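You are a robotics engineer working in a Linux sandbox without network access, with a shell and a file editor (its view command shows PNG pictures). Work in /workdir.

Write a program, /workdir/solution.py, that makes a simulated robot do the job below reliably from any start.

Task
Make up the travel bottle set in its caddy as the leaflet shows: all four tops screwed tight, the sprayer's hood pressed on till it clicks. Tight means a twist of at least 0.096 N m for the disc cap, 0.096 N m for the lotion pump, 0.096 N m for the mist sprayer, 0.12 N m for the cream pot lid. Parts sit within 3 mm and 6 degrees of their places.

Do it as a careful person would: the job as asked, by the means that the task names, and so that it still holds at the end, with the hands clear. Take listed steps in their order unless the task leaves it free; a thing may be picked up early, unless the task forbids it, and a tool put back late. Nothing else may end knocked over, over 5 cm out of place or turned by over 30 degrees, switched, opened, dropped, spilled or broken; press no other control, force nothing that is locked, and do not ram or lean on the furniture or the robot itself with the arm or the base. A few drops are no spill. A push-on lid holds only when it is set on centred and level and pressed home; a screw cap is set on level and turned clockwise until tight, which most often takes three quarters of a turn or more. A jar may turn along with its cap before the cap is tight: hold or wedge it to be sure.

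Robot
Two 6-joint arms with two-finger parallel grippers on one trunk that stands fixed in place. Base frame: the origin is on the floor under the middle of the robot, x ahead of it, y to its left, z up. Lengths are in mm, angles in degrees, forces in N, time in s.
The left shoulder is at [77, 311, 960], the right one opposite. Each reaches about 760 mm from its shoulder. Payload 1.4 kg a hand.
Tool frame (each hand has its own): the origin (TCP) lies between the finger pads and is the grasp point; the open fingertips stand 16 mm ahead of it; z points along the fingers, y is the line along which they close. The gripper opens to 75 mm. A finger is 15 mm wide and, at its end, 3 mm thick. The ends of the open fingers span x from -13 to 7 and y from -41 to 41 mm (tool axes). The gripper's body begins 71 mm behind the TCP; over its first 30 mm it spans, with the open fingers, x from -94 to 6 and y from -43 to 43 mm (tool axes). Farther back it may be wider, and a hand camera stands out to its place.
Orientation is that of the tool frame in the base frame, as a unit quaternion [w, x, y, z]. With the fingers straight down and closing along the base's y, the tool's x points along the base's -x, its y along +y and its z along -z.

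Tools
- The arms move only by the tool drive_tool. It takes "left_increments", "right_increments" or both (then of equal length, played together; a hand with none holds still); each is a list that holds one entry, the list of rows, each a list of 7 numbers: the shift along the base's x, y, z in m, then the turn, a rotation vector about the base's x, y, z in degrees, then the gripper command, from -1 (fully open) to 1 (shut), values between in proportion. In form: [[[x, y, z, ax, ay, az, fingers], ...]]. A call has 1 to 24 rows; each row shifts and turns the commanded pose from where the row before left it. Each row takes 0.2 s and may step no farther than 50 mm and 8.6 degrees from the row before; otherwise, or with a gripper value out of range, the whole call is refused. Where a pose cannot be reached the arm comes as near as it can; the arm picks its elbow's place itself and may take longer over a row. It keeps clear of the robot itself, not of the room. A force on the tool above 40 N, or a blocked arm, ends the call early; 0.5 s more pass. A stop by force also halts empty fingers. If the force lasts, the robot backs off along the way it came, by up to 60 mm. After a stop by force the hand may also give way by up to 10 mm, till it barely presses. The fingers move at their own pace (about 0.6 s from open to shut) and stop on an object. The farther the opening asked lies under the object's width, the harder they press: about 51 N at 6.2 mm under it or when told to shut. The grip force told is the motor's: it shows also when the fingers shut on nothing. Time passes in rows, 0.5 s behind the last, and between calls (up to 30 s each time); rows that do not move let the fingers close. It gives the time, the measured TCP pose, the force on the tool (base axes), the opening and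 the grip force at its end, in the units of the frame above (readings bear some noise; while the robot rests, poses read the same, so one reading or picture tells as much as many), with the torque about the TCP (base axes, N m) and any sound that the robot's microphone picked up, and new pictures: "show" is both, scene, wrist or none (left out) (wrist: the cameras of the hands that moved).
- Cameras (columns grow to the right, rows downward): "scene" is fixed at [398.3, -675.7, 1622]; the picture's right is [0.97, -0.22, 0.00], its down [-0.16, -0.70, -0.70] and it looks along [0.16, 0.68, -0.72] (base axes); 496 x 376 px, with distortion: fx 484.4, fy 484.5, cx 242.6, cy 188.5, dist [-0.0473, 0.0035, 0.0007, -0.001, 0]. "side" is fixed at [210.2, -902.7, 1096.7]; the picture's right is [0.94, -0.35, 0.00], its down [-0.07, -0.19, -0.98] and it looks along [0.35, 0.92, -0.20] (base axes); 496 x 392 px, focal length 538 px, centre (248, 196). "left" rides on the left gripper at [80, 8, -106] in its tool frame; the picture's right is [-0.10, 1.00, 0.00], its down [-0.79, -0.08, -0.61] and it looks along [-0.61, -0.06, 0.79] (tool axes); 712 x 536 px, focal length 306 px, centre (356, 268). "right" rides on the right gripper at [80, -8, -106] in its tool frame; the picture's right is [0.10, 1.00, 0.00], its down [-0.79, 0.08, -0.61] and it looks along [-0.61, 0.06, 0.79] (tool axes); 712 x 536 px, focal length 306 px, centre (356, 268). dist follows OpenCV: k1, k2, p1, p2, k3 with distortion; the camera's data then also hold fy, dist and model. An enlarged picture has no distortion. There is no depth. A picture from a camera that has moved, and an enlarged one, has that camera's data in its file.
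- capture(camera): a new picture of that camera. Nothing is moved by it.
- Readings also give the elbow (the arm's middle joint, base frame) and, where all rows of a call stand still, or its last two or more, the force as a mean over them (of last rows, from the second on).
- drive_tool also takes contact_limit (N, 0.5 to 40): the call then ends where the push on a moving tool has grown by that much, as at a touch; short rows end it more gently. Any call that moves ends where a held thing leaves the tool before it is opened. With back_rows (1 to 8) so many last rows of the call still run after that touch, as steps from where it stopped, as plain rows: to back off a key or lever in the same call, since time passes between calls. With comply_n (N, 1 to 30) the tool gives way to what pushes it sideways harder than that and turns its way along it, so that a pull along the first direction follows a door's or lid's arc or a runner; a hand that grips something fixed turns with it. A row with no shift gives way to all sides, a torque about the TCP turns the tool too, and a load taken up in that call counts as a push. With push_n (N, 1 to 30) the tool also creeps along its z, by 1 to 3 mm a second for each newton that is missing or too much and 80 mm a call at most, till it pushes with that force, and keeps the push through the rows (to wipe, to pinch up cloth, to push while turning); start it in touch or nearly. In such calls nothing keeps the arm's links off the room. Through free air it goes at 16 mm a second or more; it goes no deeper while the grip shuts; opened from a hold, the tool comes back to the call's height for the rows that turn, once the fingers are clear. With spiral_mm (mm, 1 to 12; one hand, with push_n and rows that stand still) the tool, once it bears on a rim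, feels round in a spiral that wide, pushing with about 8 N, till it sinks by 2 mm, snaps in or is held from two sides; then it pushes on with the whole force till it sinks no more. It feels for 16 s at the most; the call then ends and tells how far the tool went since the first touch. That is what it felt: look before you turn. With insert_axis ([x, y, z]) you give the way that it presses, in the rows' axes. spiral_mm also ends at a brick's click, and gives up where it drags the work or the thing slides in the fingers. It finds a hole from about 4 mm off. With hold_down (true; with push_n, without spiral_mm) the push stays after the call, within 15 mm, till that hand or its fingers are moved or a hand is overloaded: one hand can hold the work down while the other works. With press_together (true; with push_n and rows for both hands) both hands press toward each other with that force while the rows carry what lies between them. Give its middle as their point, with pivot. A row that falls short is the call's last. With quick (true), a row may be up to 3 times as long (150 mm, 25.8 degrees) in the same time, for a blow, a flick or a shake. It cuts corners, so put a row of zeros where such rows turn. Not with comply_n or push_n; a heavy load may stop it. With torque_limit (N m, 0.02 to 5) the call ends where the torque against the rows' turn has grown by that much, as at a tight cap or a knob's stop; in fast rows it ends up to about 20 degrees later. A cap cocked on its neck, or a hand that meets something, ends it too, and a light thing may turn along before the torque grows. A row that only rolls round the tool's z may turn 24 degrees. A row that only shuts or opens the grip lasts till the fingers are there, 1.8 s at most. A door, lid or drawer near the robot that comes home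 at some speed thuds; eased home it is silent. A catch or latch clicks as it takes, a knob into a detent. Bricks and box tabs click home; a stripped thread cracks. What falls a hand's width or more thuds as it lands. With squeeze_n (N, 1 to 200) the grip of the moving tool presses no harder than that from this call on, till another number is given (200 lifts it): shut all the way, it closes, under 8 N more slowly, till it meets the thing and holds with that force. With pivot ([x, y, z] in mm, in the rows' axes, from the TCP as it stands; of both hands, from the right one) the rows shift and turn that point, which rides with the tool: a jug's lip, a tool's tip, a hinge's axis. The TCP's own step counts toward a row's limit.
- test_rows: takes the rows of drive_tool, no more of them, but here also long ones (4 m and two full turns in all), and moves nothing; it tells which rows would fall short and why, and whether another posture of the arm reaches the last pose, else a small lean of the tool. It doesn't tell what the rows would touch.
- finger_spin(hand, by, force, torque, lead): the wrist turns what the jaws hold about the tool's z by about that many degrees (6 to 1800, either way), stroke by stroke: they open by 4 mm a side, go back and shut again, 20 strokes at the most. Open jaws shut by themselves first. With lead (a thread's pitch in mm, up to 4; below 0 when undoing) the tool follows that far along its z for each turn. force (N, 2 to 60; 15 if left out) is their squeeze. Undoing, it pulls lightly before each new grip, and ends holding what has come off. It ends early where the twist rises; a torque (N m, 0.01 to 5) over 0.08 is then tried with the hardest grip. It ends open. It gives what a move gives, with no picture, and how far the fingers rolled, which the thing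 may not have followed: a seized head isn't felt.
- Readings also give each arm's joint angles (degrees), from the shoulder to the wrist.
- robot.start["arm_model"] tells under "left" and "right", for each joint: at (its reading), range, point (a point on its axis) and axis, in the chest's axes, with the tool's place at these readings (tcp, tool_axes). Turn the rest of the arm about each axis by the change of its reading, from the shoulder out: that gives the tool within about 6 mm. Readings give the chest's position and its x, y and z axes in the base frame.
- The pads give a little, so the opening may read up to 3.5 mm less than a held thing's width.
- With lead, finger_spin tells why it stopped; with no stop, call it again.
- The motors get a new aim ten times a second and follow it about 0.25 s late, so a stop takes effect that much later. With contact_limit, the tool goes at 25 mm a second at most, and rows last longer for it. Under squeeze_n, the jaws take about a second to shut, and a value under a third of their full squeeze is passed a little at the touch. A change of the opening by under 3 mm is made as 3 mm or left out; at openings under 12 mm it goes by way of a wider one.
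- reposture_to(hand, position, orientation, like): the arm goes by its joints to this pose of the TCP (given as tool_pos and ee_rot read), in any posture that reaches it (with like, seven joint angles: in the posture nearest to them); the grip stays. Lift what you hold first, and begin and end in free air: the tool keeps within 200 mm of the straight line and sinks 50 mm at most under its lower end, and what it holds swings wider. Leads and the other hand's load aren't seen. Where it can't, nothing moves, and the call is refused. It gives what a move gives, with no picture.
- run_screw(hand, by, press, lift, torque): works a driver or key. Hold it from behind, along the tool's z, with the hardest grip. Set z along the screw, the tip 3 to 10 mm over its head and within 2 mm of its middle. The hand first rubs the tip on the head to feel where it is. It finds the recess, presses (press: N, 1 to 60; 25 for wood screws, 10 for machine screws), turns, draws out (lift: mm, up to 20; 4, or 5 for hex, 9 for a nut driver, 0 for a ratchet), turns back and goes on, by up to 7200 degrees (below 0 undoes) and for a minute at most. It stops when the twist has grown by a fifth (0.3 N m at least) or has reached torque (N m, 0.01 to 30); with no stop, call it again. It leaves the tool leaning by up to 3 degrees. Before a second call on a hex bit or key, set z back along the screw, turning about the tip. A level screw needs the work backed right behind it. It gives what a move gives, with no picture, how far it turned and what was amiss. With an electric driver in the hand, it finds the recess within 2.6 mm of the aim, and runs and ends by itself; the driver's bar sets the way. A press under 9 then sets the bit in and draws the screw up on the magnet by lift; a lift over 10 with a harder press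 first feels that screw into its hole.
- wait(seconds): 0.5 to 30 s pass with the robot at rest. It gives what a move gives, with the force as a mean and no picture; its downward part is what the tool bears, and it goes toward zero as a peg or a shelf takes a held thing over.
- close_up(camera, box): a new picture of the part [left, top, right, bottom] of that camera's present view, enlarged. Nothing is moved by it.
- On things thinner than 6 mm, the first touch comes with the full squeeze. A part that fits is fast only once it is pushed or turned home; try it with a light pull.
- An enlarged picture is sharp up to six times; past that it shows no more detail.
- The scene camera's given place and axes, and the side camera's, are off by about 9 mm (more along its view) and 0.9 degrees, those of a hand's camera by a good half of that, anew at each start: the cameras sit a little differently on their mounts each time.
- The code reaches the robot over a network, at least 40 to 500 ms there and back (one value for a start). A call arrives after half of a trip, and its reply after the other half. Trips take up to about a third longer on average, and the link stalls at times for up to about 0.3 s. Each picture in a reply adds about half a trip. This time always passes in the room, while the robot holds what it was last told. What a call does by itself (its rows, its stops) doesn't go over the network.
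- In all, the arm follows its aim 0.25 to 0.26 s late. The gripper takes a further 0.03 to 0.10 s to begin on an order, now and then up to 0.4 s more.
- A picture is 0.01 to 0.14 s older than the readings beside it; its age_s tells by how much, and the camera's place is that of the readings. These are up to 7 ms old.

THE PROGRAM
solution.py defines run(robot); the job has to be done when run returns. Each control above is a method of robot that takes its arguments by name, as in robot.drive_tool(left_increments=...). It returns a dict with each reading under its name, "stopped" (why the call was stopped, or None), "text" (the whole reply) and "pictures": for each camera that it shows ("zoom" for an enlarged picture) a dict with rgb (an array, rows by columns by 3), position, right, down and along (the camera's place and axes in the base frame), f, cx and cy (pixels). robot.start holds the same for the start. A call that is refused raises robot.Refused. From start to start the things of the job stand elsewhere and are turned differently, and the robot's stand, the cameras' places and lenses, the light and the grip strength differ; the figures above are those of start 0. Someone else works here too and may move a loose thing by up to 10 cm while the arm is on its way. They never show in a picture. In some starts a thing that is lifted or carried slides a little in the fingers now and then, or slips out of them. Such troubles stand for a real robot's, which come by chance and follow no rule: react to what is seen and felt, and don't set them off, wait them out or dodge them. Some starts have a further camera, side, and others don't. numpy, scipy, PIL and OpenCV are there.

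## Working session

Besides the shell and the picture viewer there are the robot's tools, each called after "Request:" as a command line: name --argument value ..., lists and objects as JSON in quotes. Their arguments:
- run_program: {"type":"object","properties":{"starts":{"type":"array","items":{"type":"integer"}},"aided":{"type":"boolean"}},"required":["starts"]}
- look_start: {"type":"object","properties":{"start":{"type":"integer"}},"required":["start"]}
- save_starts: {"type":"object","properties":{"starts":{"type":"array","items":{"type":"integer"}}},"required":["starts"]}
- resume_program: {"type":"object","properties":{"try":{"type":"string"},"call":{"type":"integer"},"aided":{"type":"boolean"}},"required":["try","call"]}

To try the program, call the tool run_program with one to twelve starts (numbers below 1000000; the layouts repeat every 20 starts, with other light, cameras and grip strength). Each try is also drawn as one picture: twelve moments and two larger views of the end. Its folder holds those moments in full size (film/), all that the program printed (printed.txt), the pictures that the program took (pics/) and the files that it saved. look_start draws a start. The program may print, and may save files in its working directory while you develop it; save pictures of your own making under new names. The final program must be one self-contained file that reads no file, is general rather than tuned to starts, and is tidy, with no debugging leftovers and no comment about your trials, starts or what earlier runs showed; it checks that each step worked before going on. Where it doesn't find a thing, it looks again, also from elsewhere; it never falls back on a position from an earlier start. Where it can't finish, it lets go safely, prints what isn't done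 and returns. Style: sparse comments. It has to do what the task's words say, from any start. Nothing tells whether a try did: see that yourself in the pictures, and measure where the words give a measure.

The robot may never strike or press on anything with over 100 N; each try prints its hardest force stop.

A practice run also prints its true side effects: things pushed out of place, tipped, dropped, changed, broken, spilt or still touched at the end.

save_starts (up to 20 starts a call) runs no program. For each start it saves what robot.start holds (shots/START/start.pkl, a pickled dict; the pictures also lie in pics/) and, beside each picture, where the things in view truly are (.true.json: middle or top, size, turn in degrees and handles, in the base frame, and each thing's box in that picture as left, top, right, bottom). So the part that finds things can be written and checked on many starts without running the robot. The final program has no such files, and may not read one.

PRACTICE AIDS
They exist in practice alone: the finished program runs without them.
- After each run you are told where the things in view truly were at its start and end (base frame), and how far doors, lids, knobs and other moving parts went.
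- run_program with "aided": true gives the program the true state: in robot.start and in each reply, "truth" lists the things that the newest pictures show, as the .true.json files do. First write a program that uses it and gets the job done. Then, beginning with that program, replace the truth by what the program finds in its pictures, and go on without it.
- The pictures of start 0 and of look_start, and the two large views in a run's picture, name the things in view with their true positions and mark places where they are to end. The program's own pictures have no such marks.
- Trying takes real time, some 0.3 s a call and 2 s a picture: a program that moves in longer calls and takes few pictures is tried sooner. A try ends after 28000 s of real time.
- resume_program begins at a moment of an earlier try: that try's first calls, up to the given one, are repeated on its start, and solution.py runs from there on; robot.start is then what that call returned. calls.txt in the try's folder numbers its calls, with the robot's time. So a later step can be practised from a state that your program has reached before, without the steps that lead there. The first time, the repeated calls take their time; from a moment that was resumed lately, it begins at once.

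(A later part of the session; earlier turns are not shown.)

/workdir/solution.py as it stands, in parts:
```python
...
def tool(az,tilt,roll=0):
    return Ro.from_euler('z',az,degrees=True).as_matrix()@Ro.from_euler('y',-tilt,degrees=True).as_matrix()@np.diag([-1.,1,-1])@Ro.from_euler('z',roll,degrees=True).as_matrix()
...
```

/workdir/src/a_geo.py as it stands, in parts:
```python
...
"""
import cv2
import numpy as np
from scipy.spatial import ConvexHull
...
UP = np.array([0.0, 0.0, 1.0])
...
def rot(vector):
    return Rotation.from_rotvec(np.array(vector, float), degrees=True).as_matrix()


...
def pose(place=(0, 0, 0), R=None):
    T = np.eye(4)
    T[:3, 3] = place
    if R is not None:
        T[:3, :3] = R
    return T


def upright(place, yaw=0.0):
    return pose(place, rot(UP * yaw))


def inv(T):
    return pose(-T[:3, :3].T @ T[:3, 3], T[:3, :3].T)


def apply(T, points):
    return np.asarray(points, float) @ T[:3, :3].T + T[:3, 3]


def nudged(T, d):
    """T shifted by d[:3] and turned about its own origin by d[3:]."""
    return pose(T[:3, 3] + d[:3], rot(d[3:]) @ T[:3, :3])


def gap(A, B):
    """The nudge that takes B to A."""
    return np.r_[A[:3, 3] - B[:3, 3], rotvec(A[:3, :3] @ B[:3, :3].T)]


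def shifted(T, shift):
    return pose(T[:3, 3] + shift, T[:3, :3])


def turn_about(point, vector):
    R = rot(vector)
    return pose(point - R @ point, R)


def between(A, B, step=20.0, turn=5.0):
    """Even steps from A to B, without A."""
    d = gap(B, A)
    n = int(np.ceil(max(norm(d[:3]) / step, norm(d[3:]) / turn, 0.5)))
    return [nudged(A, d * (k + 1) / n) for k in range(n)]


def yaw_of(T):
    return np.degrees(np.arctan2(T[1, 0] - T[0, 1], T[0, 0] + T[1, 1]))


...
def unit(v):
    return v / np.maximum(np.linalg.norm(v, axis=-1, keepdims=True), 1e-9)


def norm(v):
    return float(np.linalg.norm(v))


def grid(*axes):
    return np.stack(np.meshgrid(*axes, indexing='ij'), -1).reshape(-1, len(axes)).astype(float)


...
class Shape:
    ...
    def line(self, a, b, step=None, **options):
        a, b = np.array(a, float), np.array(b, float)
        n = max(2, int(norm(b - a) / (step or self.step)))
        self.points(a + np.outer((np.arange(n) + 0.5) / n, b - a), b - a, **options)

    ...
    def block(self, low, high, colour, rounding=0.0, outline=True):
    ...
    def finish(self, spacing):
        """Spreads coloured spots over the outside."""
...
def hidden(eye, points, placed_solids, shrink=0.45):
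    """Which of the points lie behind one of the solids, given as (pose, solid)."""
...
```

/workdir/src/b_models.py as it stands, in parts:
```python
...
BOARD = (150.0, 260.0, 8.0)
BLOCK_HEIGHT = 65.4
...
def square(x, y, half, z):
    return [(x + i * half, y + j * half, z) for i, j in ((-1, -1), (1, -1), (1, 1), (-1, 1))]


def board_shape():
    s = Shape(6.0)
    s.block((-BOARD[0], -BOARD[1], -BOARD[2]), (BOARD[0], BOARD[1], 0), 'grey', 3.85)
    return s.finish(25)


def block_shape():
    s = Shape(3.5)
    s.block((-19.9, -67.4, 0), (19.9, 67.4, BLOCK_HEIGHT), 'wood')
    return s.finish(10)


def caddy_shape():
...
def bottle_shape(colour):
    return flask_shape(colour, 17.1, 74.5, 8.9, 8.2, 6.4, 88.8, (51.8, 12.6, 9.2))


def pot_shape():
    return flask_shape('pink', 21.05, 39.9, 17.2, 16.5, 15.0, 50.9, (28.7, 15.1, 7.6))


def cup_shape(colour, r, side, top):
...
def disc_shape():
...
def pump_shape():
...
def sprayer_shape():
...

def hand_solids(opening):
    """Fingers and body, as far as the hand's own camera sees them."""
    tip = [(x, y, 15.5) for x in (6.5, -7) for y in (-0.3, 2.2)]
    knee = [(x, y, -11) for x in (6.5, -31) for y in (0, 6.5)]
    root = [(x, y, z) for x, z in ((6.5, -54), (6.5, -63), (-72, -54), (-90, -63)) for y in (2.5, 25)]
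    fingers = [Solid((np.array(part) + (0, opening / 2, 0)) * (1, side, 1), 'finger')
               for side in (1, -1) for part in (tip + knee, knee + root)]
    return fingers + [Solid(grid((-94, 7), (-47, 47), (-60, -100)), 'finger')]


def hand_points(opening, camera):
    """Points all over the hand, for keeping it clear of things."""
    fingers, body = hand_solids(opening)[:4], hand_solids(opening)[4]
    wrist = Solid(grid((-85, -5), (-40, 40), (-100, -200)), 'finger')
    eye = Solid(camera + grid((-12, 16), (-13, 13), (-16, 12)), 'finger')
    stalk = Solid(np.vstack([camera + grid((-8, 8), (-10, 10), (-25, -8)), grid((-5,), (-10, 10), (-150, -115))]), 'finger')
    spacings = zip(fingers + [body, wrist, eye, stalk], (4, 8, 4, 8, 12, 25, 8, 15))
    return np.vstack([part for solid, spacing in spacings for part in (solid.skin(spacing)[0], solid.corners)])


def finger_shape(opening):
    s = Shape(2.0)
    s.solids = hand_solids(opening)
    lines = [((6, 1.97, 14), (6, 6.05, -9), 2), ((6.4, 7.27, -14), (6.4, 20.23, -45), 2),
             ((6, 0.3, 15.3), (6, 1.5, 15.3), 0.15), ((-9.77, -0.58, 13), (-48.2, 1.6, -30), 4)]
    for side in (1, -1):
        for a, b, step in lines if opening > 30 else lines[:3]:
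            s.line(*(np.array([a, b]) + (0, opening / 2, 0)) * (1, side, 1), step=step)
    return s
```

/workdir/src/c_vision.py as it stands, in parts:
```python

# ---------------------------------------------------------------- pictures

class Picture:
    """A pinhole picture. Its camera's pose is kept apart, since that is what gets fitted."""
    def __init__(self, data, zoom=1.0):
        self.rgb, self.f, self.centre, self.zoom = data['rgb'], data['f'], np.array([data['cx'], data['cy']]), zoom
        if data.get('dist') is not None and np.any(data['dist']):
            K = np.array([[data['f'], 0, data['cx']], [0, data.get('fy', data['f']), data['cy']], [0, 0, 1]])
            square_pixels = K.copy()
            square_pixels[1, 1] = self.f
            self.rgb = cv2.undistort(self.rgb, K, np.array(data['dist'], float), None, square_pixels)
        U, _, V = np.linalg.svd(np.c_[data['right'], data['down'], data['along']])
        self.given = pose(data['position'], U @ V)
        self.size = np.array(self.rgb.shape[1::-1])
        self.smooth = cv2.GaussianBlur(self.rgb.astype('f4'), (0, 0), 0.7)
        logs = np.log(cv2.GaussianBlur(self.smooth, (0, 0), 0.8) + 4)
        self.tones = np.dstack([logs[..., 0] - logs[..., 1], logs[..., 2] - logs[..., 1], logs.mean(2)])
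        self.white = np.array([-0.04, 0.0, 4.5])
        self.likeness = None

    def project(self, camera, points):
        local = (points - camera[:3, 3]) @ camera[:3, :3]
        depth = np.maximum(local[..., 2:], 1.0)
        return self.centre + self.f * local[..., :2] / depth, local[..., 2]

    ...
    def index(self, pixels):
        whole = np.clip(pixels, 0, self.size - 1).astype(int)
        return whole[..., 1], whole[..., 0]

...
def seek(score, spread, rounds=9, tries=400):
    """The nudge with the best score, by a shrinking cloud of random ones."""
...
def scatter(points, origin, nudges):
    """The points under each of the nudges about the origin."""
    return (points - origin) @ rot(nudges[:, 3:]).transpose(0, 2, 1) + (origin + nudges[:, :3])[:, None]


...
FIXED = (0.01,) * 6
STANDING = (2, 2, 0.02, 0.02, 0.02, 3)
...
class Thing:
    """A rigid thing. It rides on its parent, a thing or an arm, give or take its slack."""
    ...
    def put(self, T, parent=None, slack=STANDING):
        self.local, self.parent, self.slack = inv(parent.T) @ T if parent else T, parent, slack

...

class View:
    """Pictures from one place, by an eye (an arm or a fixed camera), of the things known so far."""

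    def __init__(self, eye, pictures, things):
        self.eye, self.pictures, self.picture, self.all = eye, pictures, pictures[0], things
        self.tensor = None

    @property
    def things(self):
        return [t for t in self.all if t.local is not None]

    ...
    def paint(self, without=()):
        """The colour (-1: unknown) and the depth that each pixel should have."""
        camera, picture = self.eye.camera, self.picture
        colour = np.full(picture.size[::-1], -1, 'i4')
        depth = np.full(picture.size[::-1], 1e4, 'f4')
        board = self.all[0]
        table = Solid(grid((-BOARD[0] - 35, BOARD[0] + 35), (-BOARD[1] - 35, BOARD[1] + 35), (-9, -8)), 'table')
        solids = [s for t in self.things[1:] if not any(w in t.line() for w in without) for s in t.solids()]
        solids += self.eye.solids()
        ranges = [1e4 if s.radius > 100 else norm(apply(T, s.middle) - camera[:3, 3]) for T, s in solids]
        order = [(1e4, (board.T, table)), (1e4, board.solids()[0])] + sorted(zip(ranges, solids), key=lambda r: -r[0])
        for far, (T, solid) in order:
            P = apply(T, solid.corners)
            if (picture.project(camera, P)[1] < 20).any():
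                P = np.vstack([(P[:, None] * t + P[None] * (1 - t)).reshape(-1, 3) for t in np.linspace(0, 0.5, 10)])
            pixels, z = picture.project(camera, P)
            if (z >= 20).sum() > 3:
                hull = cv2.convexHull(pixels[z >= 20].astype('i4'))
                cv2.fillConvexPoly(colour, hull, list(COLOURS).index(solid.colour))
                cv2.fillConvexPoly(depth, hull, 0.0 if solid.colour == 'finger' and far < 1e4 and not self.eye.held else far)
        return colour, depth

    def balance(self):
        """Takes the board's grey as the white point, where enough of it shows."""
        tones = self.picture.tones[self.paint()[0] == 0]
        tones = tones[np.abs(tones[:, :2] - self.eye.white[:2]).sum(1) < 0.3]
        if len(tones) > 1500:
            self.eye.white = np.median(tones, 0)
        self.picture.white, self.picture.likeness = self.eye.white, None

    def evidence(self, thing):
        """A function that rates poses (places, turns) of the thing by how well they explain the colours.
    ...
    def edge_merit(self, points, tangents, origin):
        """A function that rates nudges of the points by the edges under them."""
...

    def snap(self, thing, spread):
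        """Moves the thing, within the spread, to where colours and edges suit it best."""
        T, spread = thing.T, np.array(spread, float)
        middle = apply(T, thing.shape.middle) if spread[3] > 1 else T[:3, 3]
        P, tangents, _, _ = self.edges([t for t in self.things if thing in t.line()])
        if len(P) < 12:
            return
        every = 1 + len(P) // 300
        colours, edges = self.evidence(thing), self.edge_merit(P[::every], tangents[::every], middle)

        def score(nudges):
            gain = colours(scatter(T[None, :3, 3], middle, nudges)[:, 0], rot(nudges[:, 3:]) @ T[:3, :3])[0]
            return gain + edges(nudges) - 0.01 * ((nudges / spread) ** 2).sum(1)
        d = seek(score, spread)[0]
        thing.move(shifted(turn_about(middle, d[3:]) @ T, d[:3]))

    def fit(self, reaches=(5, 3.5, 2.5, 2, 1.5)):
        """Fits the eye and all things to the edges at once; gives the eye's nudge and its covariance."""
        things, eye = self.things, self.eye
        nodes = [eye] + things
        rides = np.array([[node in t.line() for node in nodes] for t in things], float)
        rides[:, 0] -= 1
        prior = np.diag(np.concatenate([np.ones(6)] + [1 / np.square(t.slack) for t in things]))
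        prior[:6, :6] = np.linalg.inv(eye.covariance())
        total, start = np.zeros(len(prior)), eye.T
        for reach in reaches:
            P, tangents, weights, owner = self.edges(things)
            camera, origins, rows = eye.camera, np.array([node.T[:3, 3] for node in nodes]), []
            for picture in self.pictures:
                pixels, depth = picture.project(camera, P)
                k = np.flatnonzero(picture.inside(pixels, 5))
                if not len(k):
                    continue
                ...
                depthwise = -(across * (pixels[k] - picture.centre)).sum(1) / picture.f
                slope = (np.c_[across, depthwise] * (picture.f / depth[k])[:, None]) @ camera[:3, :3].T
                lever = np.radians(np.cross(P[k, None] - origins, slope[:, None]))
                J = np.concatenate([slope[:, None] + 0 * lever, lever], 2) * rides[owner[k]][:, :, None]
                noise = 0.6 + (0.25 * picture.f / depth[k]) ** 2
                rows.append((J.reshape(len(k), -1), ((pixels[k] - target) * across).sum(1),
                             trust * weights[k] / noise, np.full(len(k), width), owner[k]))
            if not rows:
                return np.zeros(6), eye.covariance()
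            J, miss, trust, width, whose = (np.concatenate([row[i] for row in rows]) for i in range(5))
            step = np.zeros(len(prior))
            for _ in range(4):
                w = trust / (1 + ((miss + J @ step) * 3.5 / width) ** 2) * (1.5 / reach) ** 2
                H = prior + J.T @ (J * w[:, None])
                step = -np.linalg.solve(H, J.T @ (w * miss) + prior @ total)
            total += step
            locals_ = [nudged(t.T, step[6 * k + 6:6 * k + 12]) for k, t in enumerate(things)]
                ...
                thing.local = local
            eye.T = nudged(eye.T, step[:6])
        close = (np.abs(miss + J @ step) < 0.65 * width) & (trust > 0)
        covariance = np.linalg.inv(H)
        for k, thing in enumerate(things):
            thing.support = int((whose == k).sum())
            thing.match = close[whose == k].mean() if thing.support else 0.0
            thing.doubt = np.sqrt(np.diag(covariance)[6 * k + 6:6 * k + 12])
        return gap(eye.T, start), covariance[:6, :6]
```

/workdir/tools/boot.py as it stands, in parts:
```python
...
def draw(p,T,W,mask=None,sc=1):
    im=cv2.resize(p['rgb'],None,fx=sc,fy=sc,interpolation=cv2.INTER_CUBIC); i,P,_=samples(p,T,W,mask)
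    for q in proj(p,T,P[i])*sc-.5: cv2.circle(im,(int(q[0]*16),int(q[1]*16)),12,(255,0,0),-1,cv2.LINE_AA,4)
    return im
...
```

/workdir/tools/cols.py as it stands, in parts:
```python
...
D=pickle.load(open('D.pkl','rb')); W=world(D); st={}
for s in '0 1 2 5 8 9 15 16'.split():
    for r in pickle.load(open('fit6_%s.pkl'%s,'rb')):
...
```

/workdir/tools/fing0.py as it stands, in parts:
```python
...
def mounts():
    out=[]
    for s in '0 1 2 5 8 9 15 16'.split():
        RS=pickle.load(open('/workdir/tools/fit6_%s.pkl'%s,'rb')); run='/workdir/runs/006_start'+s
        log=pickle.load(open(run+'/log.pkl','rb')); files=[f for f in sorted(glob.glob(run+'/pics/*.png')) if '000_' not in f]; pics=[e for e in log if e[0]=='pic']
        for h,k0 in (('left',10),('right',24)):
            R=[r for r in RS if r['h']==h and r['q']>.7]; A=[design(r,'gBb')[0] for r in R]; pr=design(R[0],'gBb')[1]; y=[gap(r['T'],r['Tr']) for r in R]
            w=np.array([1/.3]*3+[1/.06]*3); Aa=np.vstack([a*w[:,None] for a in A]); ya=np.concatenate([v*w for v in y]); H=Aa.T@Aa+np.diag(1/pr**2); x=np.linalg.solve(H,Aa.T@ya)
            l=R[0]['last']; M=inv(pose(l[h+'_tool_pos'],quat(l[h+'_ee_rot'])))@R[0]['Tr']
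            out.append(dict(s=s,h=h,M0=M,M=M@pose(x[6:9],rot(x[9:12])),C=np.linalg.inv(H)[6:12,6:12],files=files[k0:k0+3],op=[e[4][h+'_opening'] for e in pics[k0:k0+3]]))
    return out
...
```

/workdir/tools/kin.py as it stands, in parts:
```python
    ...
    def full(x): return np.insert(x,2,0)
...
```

```bash
cd /workdir/src; python - <<'E'
s=open('c_vision.py').read()
s=s.replace("0.0 if solid.colour == 'finger' and far < 1e4 and not self.eye.held else far","0.0 if solid.colour == 'finger' else far")
s=s.replace("""    def snap(self, thing, spread):""","""    def aim(self):
        \"\"\"Moves the eye, within its doubt, to where colours and edges suit the scene best.\"\"\"
        eye, picture, board = self.eye, self.picture, self.all[0]
        still = [t for t in self.things if eye not in t.line()]
        P, colours = [apply(board.T, rim(out)) for out in (-20, -5, 5, 20)], [0, 0, 1, 1]
        colours = [np.full(len(points), colour) for points, colour in zip(P, colours)]
        P += [apply(t.T, t.shape.spots[::3]) for t in still[1:]]
        P, colours = np.vstack(P), np.concatenate(colours + [t.shape.colours[::3] for t in still[1:]])
        shown = ~hidden(eye.camera[:3, 3], P, [s for t in self.things[1:] for s in t.solids()])
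        P, colours, likeness = P[shown], colours[shown], picture.colours()
        suits = np.clip((likeness - likeness.max(0)) / 2.5, -1, 0) + 0.5
        suits[:, self.paint()[1] == 0] = 0
        points, tangents, _, _ = self.edges(still)
        every = 1 + len(points) // 400
        edges = self.edge_merit(points[::every], tangents[::every], eye.T[:3, 3]) if len(points) > 20 else None
        root = np.linalg.cholesky(eye.covariance()).T

        def score(draws):
            pixels, z = picture.project(eye.camera, scatter(P, eye.T[:3, 3], -draws @ root))
            colour = (suits[(colours, *picture.index(pixels))] * (picture.inside(pixels) & (z > 30))).mean(1)
            return 2 * colour + (edges(-draws @ root) if edges else 0) - 0.003 * (draws ** 2).sum(1)
        d = -seek(score, [1.3] * 6, 14, 700)[0] @ root
        eye.T = inv(shifted(turn_about(eye.T[:3, 3], d[3:]), d[:3])) @ eye.T

    def snap(self, thing, spread):""")
s=s.replace("""    def fit(self, reaches=(5, 3.5, 2.5, 2, 1.5)):
        \"\"\"Fits the eye and all things to the edges at once; gives the eye's nudge and its covariance.\"\"\"""","""    def fit(self, expected, reaches=(5, 3.5, 2.5, 2, 1.5)):
        \"\"\"Fits the eye, expected at the given pose, and all things to the edges; gives the eye's covariance.\"\"\"""")
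s=s.replace("total, start = np.zeros(len(prior)), eye.T","total = np.r_[gap(eye.T, expected), np.zeros(6 * len(things))]")
s=s.replace("return np.zeros(6), eye.covariance()","return eye.covariance()").replace("return gap(eye.T, start), covariance[:6, :6]","return covariance[:6, :6]")
s=s.replace("""class View:""","""class Eye:
    \"\"\"A camera that stands still.\"\"\"

    def __init__(self, name, T, shift, turn):
        self.name, self.T, self.spread = name, T, np.diag(np.square([shift] * 3 + [turn] * 3, dtype=float))
        self.white = np.array([-0.04, -0.01, 4.5])

    @property
    def camera(self):
        return self.T

    def covariance(self):
        return self.spread

    def learn(self, expected, covariance):
        self.spread = covariance + np.diag(np.square([0.3] * 3 + [0.03] * 3))

    def solids(self):
        return []


def rim(out, step=12):
    \"\"\"Points round the board, so far outside its edge.\"\"\"
    x, y = BOARD[0] + out, BOARD[1] + out
    along_x, along_y = np.arange(-BOARD[0] + 20, BOARD[0] - 19, step), np.arange(-BOARD[1] + 20, BOARD[1] - 19, step)
    z = (-BOARD[2] if out > 0 else 0,)
    return np.vstack([grid((-x, x), along_y, z), grid(along_x, (-y, y), z)])


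class View:""")
s=s.replace("        self.white = np.array([-0.04, 0.0, 4.5])\n        self.likeness = None","        self.white, self.likeness = None, None")
s=s.replace("        self.tensor = None\n\n    @property","        self.tensor, self.picture.white = None, eye.white\n\n    @property")
open('c_vision.py','w').write(s)
E
cat > d_arm.py <<'E'


# ---------------------------------------------------------------- the arms

UPPER_ARM, FOREARM, WRIST_LINK, WRIST_TO_TOOL = 264.0, 252.2, 73.9, np.array([44.6, 0.0, 166.1])
LOWEST = np.array([-140, -80, 30, -82, -80, -112])
HIGHEST = np.array([140, 110, 165, 82, 80, 112])


def hand_turn(heading, tilt):
    """Fingers down, then tilted forward and headed; they close level."""
    return rot(UP * heading) @ rot((0, -tilt, 0)) @ np.diag([-1.0, 1.0, -1.0])


def posture(shoulder, T):
    """Joint angles, joint axes and a point on each, for a pose of the tool."""
    R = T[:3, :3]
    wrist = T[:3, 3] - R @ WRIST_TO_TOOL
    heading = np.arctan2(wrist[1] - shoulder[1], wrist[0] - shoulder[0])
    out = np.array([np.cos(heading), np.sin(heading), 0])
    side = np.array([-out[1], out[0], 0])
    link = unit(R[:, 2] - R[:, 2] @ side * side)
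    knuckle, hinge = wrist - WRIST_LINK * link, shoulder + 20 * out
    r, z = (knuckle - hinge) @ out, (knuckle - hinge)[2]
    bend = np.arccos(np.clip((r * r + z * z - UPPER_ARM ** 2 - FOREARM ** 2) / (2 * UPPER_ARM * FOREARM), -1, 1))
    rise = np.arctan2(z, r) + np.arctan2(FOREARM * np.sin(bend), UPPER_ARM + FOREARM * np.cos(bend))
    elbow = hinge + UPPER_ARM * (np.cos(rise) * out + np.sin(rise) * UP)
    pitch, swing = np.arctan2(link @ out, -link[2]), np.cross(link, side)
    angles = np.degrees([heading, np.pi / 2 - rise, bend, np.pi / 2 + rise - bend - pitch,
                         np.arcsin(R[:, 2] @ side), np.arctan2(R[:, 1] @ swing, -R[:, 0] @ swing)])
    angles += (0, 0, 13.8, -13.8, 0, 0)
    return angles, np.array([UP, side, side, side, swing, R[:, 2]]), np.array([shoulder, hinge, elbow, knuckle, wrist, wrist])


class Arm:
    """One arm with its camera. T is where the tool truly is, by a model of how the readings err.

    The model's terms: joint offsets, the base's pose, sag, backlash, the tool's pose, and a rest
    that fades as the arm moves on.
    """

    USUAL = np.r_[np.zeros(12), 0.03, 0.18, 0.31, 0.2, -0.13, -0.08, np.zeros(12)]
    SPREAD = np.r_[0.7, 1.2, 1.5, 3.5, 1.8, 3, 25, 25, 25, 0.6, 0.6, 1.5, 0.04, 0.1, 0.12, 0.4, 0.03, 0.04,
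                   2, 1, 2.5, 0.3, 0.3, 0.3, 0.5, 0.5, 0.5, 0.1, 0.1, 0.1]

    def __init__(self, robot, name):
        self.robot, self.name, self.sign = robot, name, 1 if name == 'left' else -1
        self.shoulder = np.array(robot.start['chest position']) + (60, 300 * self.sign, 0)
        self.terms, self.terms_cov = self.USUAL.copy(), np.diag(self.SPREAD ** 2)
        self.play, self.reading, self.held = np.zeros(6), None, None
        self.white = np.array([-0.04, -0.01, 4.5])
        self.note(robot.start)
        self.mount = inv(self.reading) @ Picture(robot.start['pictures'][name]).given
        self.grip = self.opening

    @property
    def camera(self):
        return self.T @ self.mount

    def solids(self):
        return [(self.T, solid) for solid in hand_solids(self.opening)]

    def points(self, opening=None):
        return hand_points(round(self.opening if opening is None else opening), tuple(self.mount[:3, 3].round()))

    def model(self, reading, play):
        """The true pose for a reading, and its slope in the model's terms."""
        _, axes, points = posture(self.shoulder, reading)
        place, x = reading[:3, 3], self.terms
        weights = [((points[1] + points[2]) / 2, 1.0), ((points[2] + points[3]) / 2, 0.8),
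                   ((points[3] + points[4]) / 2, 0.4), (0.55 * points[4] + 0.45 * place, 1.0)]
        load = np.array([sum(np.cross(at - points[j], -0.00981 * mass * UP) @ axes[j] for at, mass in weights[j - 1:])
                         for j in range(1, 5)])
        offsets = x[:6] + np.r_[0, load * x[12:16], 0] + (play[0] * x[16], 0, 0, 0, play[4] * x[17], 0)
        T = reading @ pose(x[18:21], rot(x[21:24]))
        for R, point in zip(rot(axes * offsets[:, None])[::-1], points[::-1]):
            T = pose(point - R @ point, R) @ T
        T = nudged(shifted(turn_about(self.shoulder, x[9:12]) @ T, x[6:9]), x[24:])
        J = np.vstack([np.radians(np.cross(axes, place - points)).T, axes.T])
        base = np.eye(6)
        base[:3, 3:] = np.radians(np.cross(np.eye(3), place - self.shoulder)).T
        return T, np.c_[J, base, J[:, 1:5] * load, (J * play)[:, [0, 4]], np.kron(np.eye(2), T[:3, :3]), np.eye(6)]

    def reading_for(self, T, play=None, rounds=3):
        reading = nudged(T, gap(self.reading, self.T))
        for _ in range(rounds):
            reading = nudged(reading, gap(T, self.model(reading, self.play if play is None else play)[0]))
        return reading

    def played(self, play, a, b):
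        return np.clip(play + (posture(self.shoulder, b)[0] - posture(self.shoulder, a)[0]) / 0.15, -1, 1)

    def room(self, T):
        """Degrees to the nearest joint's limit at this pose; below 0 it is out of reach."""
        angles = posture(self.shoulder, self.reading_for(T, rounds=1))[0]
        return min((angles - LOWEST).min(), (HIGHEST - angles).min())

    def covariance(self):
        return self.slope @ self.terms_cov @ self.slope.T

    def loosen(self, keep, extra=0.0):
        self.terms[24:] *= keep
        self.terms_cov[24:] *= keep
        self.terms_cov[:, 24:] *= keep
        self.terms_cov[24:, 24:] += np.diag(self.SPREAD[24:] ** 2 * (1 - keep ** 2 + extra ** 2))

    def learn(self, expected, covariance):
        """Takes T, as a picture has placed it, into the model."""
        seen, before = self.T, self.covariance()
        gain = self.terms_cov @ self.slope.T @ np.linalg.inv(before)
        for _ in range(3):
            self.terms += gain @ gap(seen, self.model(self.reading, self.play)[0])
        self.terms_cov -= gain @ (before - covariance) @ gain.T
        self.terms_cov = (self.terms_cov + self.terms_cov.T) / 2
        self.loosen(1.0, 0.3)
        self.T, self.slope = self.model(self.reading, self.play)

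    def note(self, reply, via=None):
        w, x, y, z = reply[self.name + '_ee_rot']
        reading = pose(reply[self.name + '_tool_pos'], Rotation.from_quat([x, y, z, w]).as_matrix())
        if self.reading is not None:
            d = gap(reading, self.reading)
            self.play = self.played(self.play, self.reading if via is None else via, reading)
            self.loosen(np.exp(-(norm(d[:3]) + 3 * norm(d[3:])) / 120))
        self.reading, self.reply = reading, reply
        self.opening, self.squeeze = reply[self.name + '_opening'], reply[self.name + '_finger_force']
        self.force, self.torque = np.array(reply[self.name + '_contact_force']), np.array(reply[self.name + '_ft_torque'])
        self.T, self.slope = self.model(reading, self.play)

    def drive(self, nudges, **options):
        """Plays nudges of the commanded pose; gives the reason if the call was stopped."""
        fingers = float(np.clip(1 - self.grip / 37.5, -1, 1))
        rows = [[*map(float, np.r_[d[:3] / 1000, d[3:]]), fingers] for d in nudges]
        for k in range(0, len(rows), 24):
            reply = self.robot.drive_tool(**{self.name + '_increments': [rows[k:k + 24]]}, **options)
            self.note(reply)
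            if reply['stopped']:
                return reply['stopped']
        return None

    def follow(self, path, rest=1, **options):
        """Moves the tool through true poses."""
        readings, play = [self.reading], self.play
        for T in path:
            play = self.played(play, readings[-1], self.reading_for(T, play, 1))
            readings += between(readings[-1], self.reading_for(T, play), 45, 8)
        return self.drive([gap(b, a) for a, b in zip(readings, readings[1:])] + [np.zeros(6)] * rest, **options)

    def settle(self, T, shift=0.8, turn=0.5, tries=4):
        for _ in range(tries):
            d = gap(T, self.T)
            if norm(d[:3]) < shift and norm(d[3:]) < turn:
                break
            self.follow(between(self.T, T, 10, 3))

    def fingers(self, opening, squeeze=None):
        self.grip = opening
        self.drive([np.zeros(6)] * (6 if squeeze else 3), **({'squeeze_n': squeeze} if squeeze else {}))
E
python - <<'E'
s=open('/workdir/src/b_models.py').read()
s=s.replace("def hand_solids(opening):","@cache\ndef hand_solids(opening):").replace("def hand_points(opening, camera):","@cache\ndef hand_points(opening, camera):")
s=s.replace("    s.solids = hand_solids(opening)\n","")
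open('/workdir/src/b_models.py','w').write(s)
s=open('/workdir/src/a_geo.py').read()
s=s.replace("import cv2\n","from functools import cache\n\nimport cv2\n")
open('/workdir/src/a_geo.py','w').write(s)
s=open('/workdir/src/d_arm.py').read()
s=s.replace("hand_solids(self.opening)]","hand_solids(round(self.opening))]")
open('/workdir/src/d_arm.py','w').write(s)
E
cat > e_scene.py <<'E'


# ---------------------------------------------------------------- finding things

class Scene:
    """The robot and what it knows of the things."""

    def __init__(self, robot):
        self.robot = robot
        self.left, self.right = self.arms = Arm(robot, 'left'), Arm(robot, 'right')
        self.overhead = Eye('scene', Picture(robot.start['pictures']['scene']).given, 6, 0.5)
        self.things = [
            Thing('board', board_shape(), 180), Thing('caddy', caddy_shape(), 360), Thing('block', block_shape(), 180),
            *(Thing(colour, bottle_shape(colour), 90) for colour in ('green', 'orange', 'blue')),
            Thing('pot', pot_shape(), 90), Thing('disc', disc_shape()),
            Thing('lid', cup_shape('white', 21.15, 15.3, 16.2).finish(5)),
            Thing('hood', cup_shape('sky', 13.0, 23.9, 25.5).finish(3.5)),
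            Thing('pump', pump_shape(), 360), Thing('sprayer', sprayer_shape())]
        self.named = {t.name: t for t in self.things}
        self.board, self.caddy, self.block = self.things[:3]

    def picture(self, eye):
        return Picture(self.robot.capture(camera=eye.name)['pictures'][eye.name])

    def close_up(self, eye, whole, points):
        """An enlarged picture round the points, or none where that gains little."""
        pixels = whole.project(eye.camera, points)[0].clip(0, whole.size)
        half = max(((pixels.max(0) - pixels.min(0)) / 2 + 12) / whole.size) * whole.size
        half = np.maximum(half, whole.size / 10)
        if half[0] > whole.size[0] / 3.2:
            return []
        middle = np.clip((pixels.max(0) + pixels.min(0)) / 2, half, whole.size - half)
        data = self.robot.close_up(camera=eye.name, box=[int(v) for v in (*(middle - half), *(middle + half))])
        data = data['pictures']['zoom']
        return [Picture(data, data['f'] / whole.f)]

    def look(self, eye, *things, detail=None):
        """Takes a picture and fits the scene to it. The things named may have shifted a little."""
        view, expected = View(eye, [self.picture(eye)], self.things), eye.T
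        view.balance()
        spread = np.sqrt(np.diag(eye.covariance()))
        if spread[:3].max() > 1.3 or spread[3:].max() > 0.35:
            view.aim()
            view.balance()
        for thing in things:
            view.snap(thing, 2 * np.array(thing.slack))
        if detail is not None:
            view.pictures += self.close_up(eye, view.picture, detail())
        eye.learn(expected, view.fit(expected))
        return view

    def find_board(self):
        """Finds the grey board on the wooden table in the overhead picture."""
        picture, camera = self.picture(self.overhead), self.overhead.camera
        hue = cv2.GaussianBlur(picture.tones[..., :2], (0, 0), 1.5) - self.overhead.white[:2]
        grey = np.exp(-(hue ** 2).sum(2) / 0.04) - np.exp(-((hue - (0.27, -0.45)) ** 2).sum(2) / 0.08)
        origin = np.zeros(3)

        def score(draws, out):
            nudges = np.c_[draws[:, :3], 0 * draws[:, :2], draws[:, 3]]
            total = 0
            for side in (-1, 1):
                pixels = picture.project(camera, scatter(rim(side * out, 30), origin, nudges))[0]
                total = total - side * (grey[picture.index(pixels)] * picture.inside(pixels)).mean(1) / 2
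            return total
        places = grid(range(380, 780, 20), range(-400, 401, 20), range(660, 860, 40), range(-40, 41, 5))
        best = places[np.concatenate([score(part, 20) for part in np.array_split(places, 20)]).argmax()]
        best = best + seek(lambda d: score(best + d, 12) + score(best + d, 5), (15, 15, 25, 3))[0]
        if score(best[None], 10)[0] < 0.35:
            return False
        self.board.put(upright(best[:3], best[3]), None, FIXED)
        return True

    def ground(self, places):
        """The height of the board, or of the table beside it, under the places."""
        on = (np.abs(apply(inv(self.board.T), places)[..., :2]) < BOARD[:2]).all(-1)
        return self.board.place[2] - BOARD[2] * ~on

    def search(self, view, thing):
        """Searches a picture for the thing, standing anywhere. Gives whether it was found."""
        if thing.name in ('pump', 'sprayer'):
            places = apply(self.block.T, grid((0,), range(-60, 61, 2), (BLOCK_HEIGHT,)))
        else:
            step = 8 if thing in (self.caddy, self.block) else 5
            places = apply(self.board.T, grid(range(-190, 191, step), range(-330, 331, step), (0,)))
            places[:, 2] = self.ground(places)
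        reach = min(thing.period / 2, 90 if thing.name != 'pump' else 180)
        yaws = yaw_of(self.board.T) + (np.arange(-reach, reach, 10 if thing is self.caddy else 22.5) if reach else [0])
        rate, best = view.evidence(thing), (-1, None)
        for yaw in yaws:
            gain, _ = rate(places, np.tile(rot(UP * yaw), (len(places), 1, 1)))
            if gain.max() > best[0]:
                best = gain.max(), upright(places[gain.argmax()], yaw)
        if best[0] < 0.25:
            return False
        thing.put(best[1], None, STANDING)
        view.snap(thing, (4, 4, 0.02, 0.02, 0.02, 10 if thing.period else 0.02))
        return True

    def find_mount(self, arm):
        """Finds where the camera sits on the hand, from the outline of the fingers."""
        eye = Eye(arm.name, arm.mount, 6, 0.35)
        for opening in (75, 0):
            arm.fingers(opening)
            picture, expected = self.picture(arm), eye.T
            if opening:
                P = grid((6,), range(-75, 76, 2), range(-45, 40, 2))
                inside, near = (hidden(eye.T[:3, 3], P, [(np.eye(4), s) for s in hand_solids(opening)], m) for m in (-0.1, -9))
                P, sides = P[near], np.where(inside[near], 1 / inside.sum(), -1 / (near & ~inside).sum())
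                dark = -np.clip(picture.tones[..., 2], 3.9, 4.6)

                def score(shifts):
                    return dark[picture.index(picture.project(eye.T, P - shifts[:, None])[0])] @ sides
                eye.T = shifted(eye.T, seek(score, (7, 7, 7))[0])
            fingers = Thing('fingers', finger_shape(opening))
            fingers.put(np.eye(4), None, FIXED)
            eye.learn(expected, View(eye, [picture], [fingers]).fit(expected, (7, 5, 4, 3, 2, 2)))
            if fingers.match < 0.7:
                return False
        arm.mount = eye.T
        return True
E
cat > ../tools/build.sh <<'E'
#!/bin/bash
# usage: build.sh [extra files...]  -> solution.py
cd /workdir; cat src/[a-h]_*.py "$@" > solution.py; python -c "import ast;ast.parse(open('solution.py').read())"
E
chmod +x ../tools/build.sh
cat > ../tools/draw.py <<'E'
def overlay(view,k=0,sc=1):
    p=view.pictures[k]; im=cv2.resize(p.rgb,None,fx=sc,fy=sc,interpolation=cv2.INTER_CUBIC); im=(255*(im/255.)**.8).astype('u1')
    P,_,_,o=view.edges(view.things)
    for q,i in zip(p.project(view.eye.camera,P)[0]*sc-.5,o):
        if abs(q).max()<3000: cv2.circle(im,(int(q[0]*16),int(q[1]*16)),10,(255,0,0) if view.things[i].match<.6 else (255,255,0),-1,cv2.LINE_AA,4)
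    return im[::-1,::-1] if view.eye.name in('left','right') else im
E
cat > ../tools/t_boot.py <<'E'
import sys,glob,pickle,time
src=''.join(open(f).read() for f in sorted(glob.glob('/workdir/src/[a-e]_*.py'))); exec(src); exec(open('/workdir/tools/draw.py').read())
sys.path.insert(0,'/workdir/tools'); from fit0 import load
np.set_printoptions(precision=2,suppress=True,linewidth=220)
TRUE=dict(caddy=(655,110),block=(660.05,-147.55),green=(500,235),orange=(500,160),blue=(500,85),pot=(500,5),disc=(490,-75),lid=(480,-160),hood=(555,-185),pump=(660,-110),sprayer=(660,-185))
class R:
    def capture(s,camera): return dict(pictures={camera:s.next.pop(0)})
    def drive_tool(s,**k): return s.last
Es=pickle.load(open('/workdir/tools/fing.pkl','rb'))[1]; ids='0 1 2 5 8 9 15 16'.split()
for st in sys.argv[1:]:
    r=R(); r.start=pickle.load(open('/workdir/shots/%s/start.pkl'%st,'rb')); r.last=r.start; S=Scene(r); run='/workdir/runs/006_start'+st
    r.next=[r.start['pictures']['scene']]; t=time.time(); ok=S.find_board(); print('board',ok,S.board.place,yaw_of(S.board.T),round(time.time()-t,1))
    log=pickle.load(open(run+'/log.pkl','rb')); files=[f for f in sorted(glob.glob(run+'/pics/*.png')) if '000_' not in f]; pics=[(i,e) for i,e in enumerate(log) if e[0]=='pic']
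    B=upright((575,25,748))@inv(S.board.T); RS=pickle.load(open('/workdir/tools/fit6_%s.pkl'%st,'rb')); ims=[]
    for a,k0 in ((S.left,0),(S.right,14)):
        r.next=[load(files[k0+10]),load(files[k0+12])]; t=time.time(); ok=S.find_mount(a); print('mount',ok,gap(a.mount,Es[2*ids.index(st)+(k0>0)]),round(time.time()-t,1))
        for k in range(10):
            i,e=pics[k0+k]
            for x in log[(pics[k0+k-1][0] if k0+k else 0):i]:
                if x[0]=='drive' and x[1]==a.name: a.note(x[3])
            r.next=[load(files[k0+k])]; T0=a.T; sp=np.sqrt(np.diag(a.covariance())); t=time.time(); v=S.look(a)
            if k==0:
                for th in S.things[1:]:
                    if th.local is None: S.search(v,th)
                ex=a.T; a.learn(ex,v.fit(ex))
            ref=[x for x in RS if x['h']==a.name][k]
            if k<3 or k==9: print(a.name[0],k,'innov',gap(a.T,T0),'sp',sp[[0,3]],'vs ref',gap(B@a.camera,ref['T']),round(time.time()-t,1))
            else: print('   ',gap(a.T,T0),round(ref['q'],2),norm(gap(B@a.camera,ref['T'])[:3]).__round__(2))
            if k in(0,9): print({th.name:(tuple((apply(B,th.place)[:2]-TRUE[th.name]).round(1).tolist()),round(float(th.match),2)) if th.local is not None else None for th in S.things[1:]}); ims.append(overlay(v))
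    cv2.imwrite('/tmp/b%s.png'%st,np.vstack([np.hstack(ims[:2]),np.hstack(ims[2:])])[:,:,::-1])
E
cd ../tools; python t_boot.py 0
```

```text
board True [570.12  20.68 724.74] -0.5237191290034028 0.7
mount True [ 0.33  0.11  0.06  0.04 -0.11  0.04] 0.4
l 0 innov [ -1.66   1.14 -18.16   0.89   0.9   -0.04] sp [29.68  2.48] vs ref [ 0.69  0.67  0.05 -0.07  0.04 -0.01] 22.8
{'caddy': ((1.9, 0.2), 0.72), 'block': ((0.3, 1.0), 0.98), 'green': ((0.2, 0.3), 0.88), 'orange': ((0.5, 0.5), 0.9), 'blue': ((0.5, 0.6), 0.84), 'pot': ((0.5, 0.4), 0.78), 'disc': ((0.6, 0.2), 1.0), 'lid': ((0.8, -0.6), 0.99), 'hood': ((0.3, 0.2), 0.93), 'pump': ((1.5, -75.9), 0.85), 'sprayer': ((1.5, -0.9), 0.85)}
l 1 innov [ 0.95 -1.86 -0.11  0.04 -0.02  0.04] sp [1.55 0.2 ] vs ref [ 0.37  0.25  0.19 -0.03  0.05  0.01] 1.2
l 2 innov [ 0.21 -0.5   0.73 -0.09 -0.09  0.07] sp [1.24 0.21] vs ref [ 0.03  0.39  0.07 -0.01 -0.03 -0.08] 1.3
    [-0.56  0.79 -0.26  0.06  0.04  0.07] 0.86 0.06
    [-0.53  0.24  0.57  0.03 -0.02 -0.01] 0.83 0.24
    [-0.19 -1.13 -0.34 -0.15 -0.04 -0.06] 0.87 0.78
    [ 0.02  1.09  0.05 -0.34  0.01  0.02] 0.82 1.99
    [ 0.62 -0.16  0.24  0.11 -0.18  0.04] 0.87 0.26
    [-0.14 -0.12  0.54 -0.03 -0.06 -0.04] 0.79 0.73
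l 9 innov [-0.19 -0.25  0.09 -0.01 -0.08 -0.04] sp [0.67 0.12] vs ref [-0.37 -0.14 -0.08  0.02 -0.11  0.02] 0.1
{'caddy': ((0.3, -0.1), 0.9), 'block': ((0.2, -0.2), 0.85), 'green': ((0.3, -0.1), 0.0), 'orange': ((0.2, -0.2), 0.0), 'blue': ((-0.2, -0.1), 0.95), 'pot': ((-0.1, -0.0), 0.91), 'disc': ((0.1, -0.1), 1.0), 'lid': ((0.1, -0.6), 0.76), 'hood': ((-0.1, 0.1), 0.98), 'pump': ((1.7, -76.2), 0.0), 'sprayer': ((2.1, -1.5), 0.0)}
mount True [ 0.3   0.3  -0.2   0.13 -0.04  0.06] 0.4
r 0 innov [ -3.53 -12.03 -19.13  -2.22   1.91   2.12] sp [29.5   2.73] vs ref [-0.14 -1.14 -0.17  0.1  -0.11 -0.03] 1.5
{'caddy': ((3.9, 1.5), 0.72), 'block': ((1.0, -1.1), 0.89), 'green': ((1.1, 0.2), 0.81), 'orange': ((0.8, 0.2), 0.88), 'blue': ((0.7, -0.1), 0.84), 'pot': ((0.8, -1.5), 0.69), 'disc': ((0.7, -0.8), 0.96), 'lid': ((0.7, -0.7), 0.81), 'hood': ((0.5, -0.9), 0.99), 'pump': ((1.4, -76.0), 0.63), 'sprayer': ((1.9, -1.0), 0.9)}
r 1 innov [ 1.15  0.7  -0.41 -0.05 -0.06  0.01] sp [1.27 0.15] vs ref [ 0.26 -0.7   0.29  0.06  0.04 -0.01] 1.1
r 2 innov [-0.24  1.51  1.1   0.18  0.01  0.03] sp [1.65 0.22] vs ref [-0.03 -0.74  0.13  0.08 -0.04 -0.02] 1.1
    [ 0.5  -1.27 -1.1  -0.1   0.06 -0.02] 0.78 0.77
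    [-0.26  0.17  0.77  0.06  0.07  0.1 ] 0.78 0.37
    [-0.63  1.44 -0.25  0.03 -0.05  0.12] 0.82 0.27
    [-0.54  0.8  -0.98  0.22 -0.   -0.02] 0.77 0.77
    [ 1.12  0.41 -0.86 -0.15 -0.11 -0.11] 0.79 1.19
    [-0.27  0.39 -0.01 -0.08 -0.09 -0.01] 0.78 0.18
r 9 innov [ 0.16 -0.12  0.4  -0.01 -0.03 -0.03] sp [0.76 0.12] vs ref [-0.73  0.15 -0.61  0.09 -0.23 -0.09] 0.1
{'caddy': ((0.6, 0.1), 0.77), 'block': ((0.0, 0.1), 0.89), 'green': ((0.3, 0.7), 0.8), 'orange': ((0.0, 0.6), 0.85), 'blue': ((0.0, 0.2), 0.86), 'pot': ((-0.2, -0.2), 0.8), 'disc': ((0.2, 0.1), 0.0), 'lid': ((0.2, 0.0), 0.0), 'hood': ((-0.2, 0.2), 0.0), 'pump': ((1.2, -75.5), 0.0), 'sprayer': ((1.2, -0.5), 0.0)}
```

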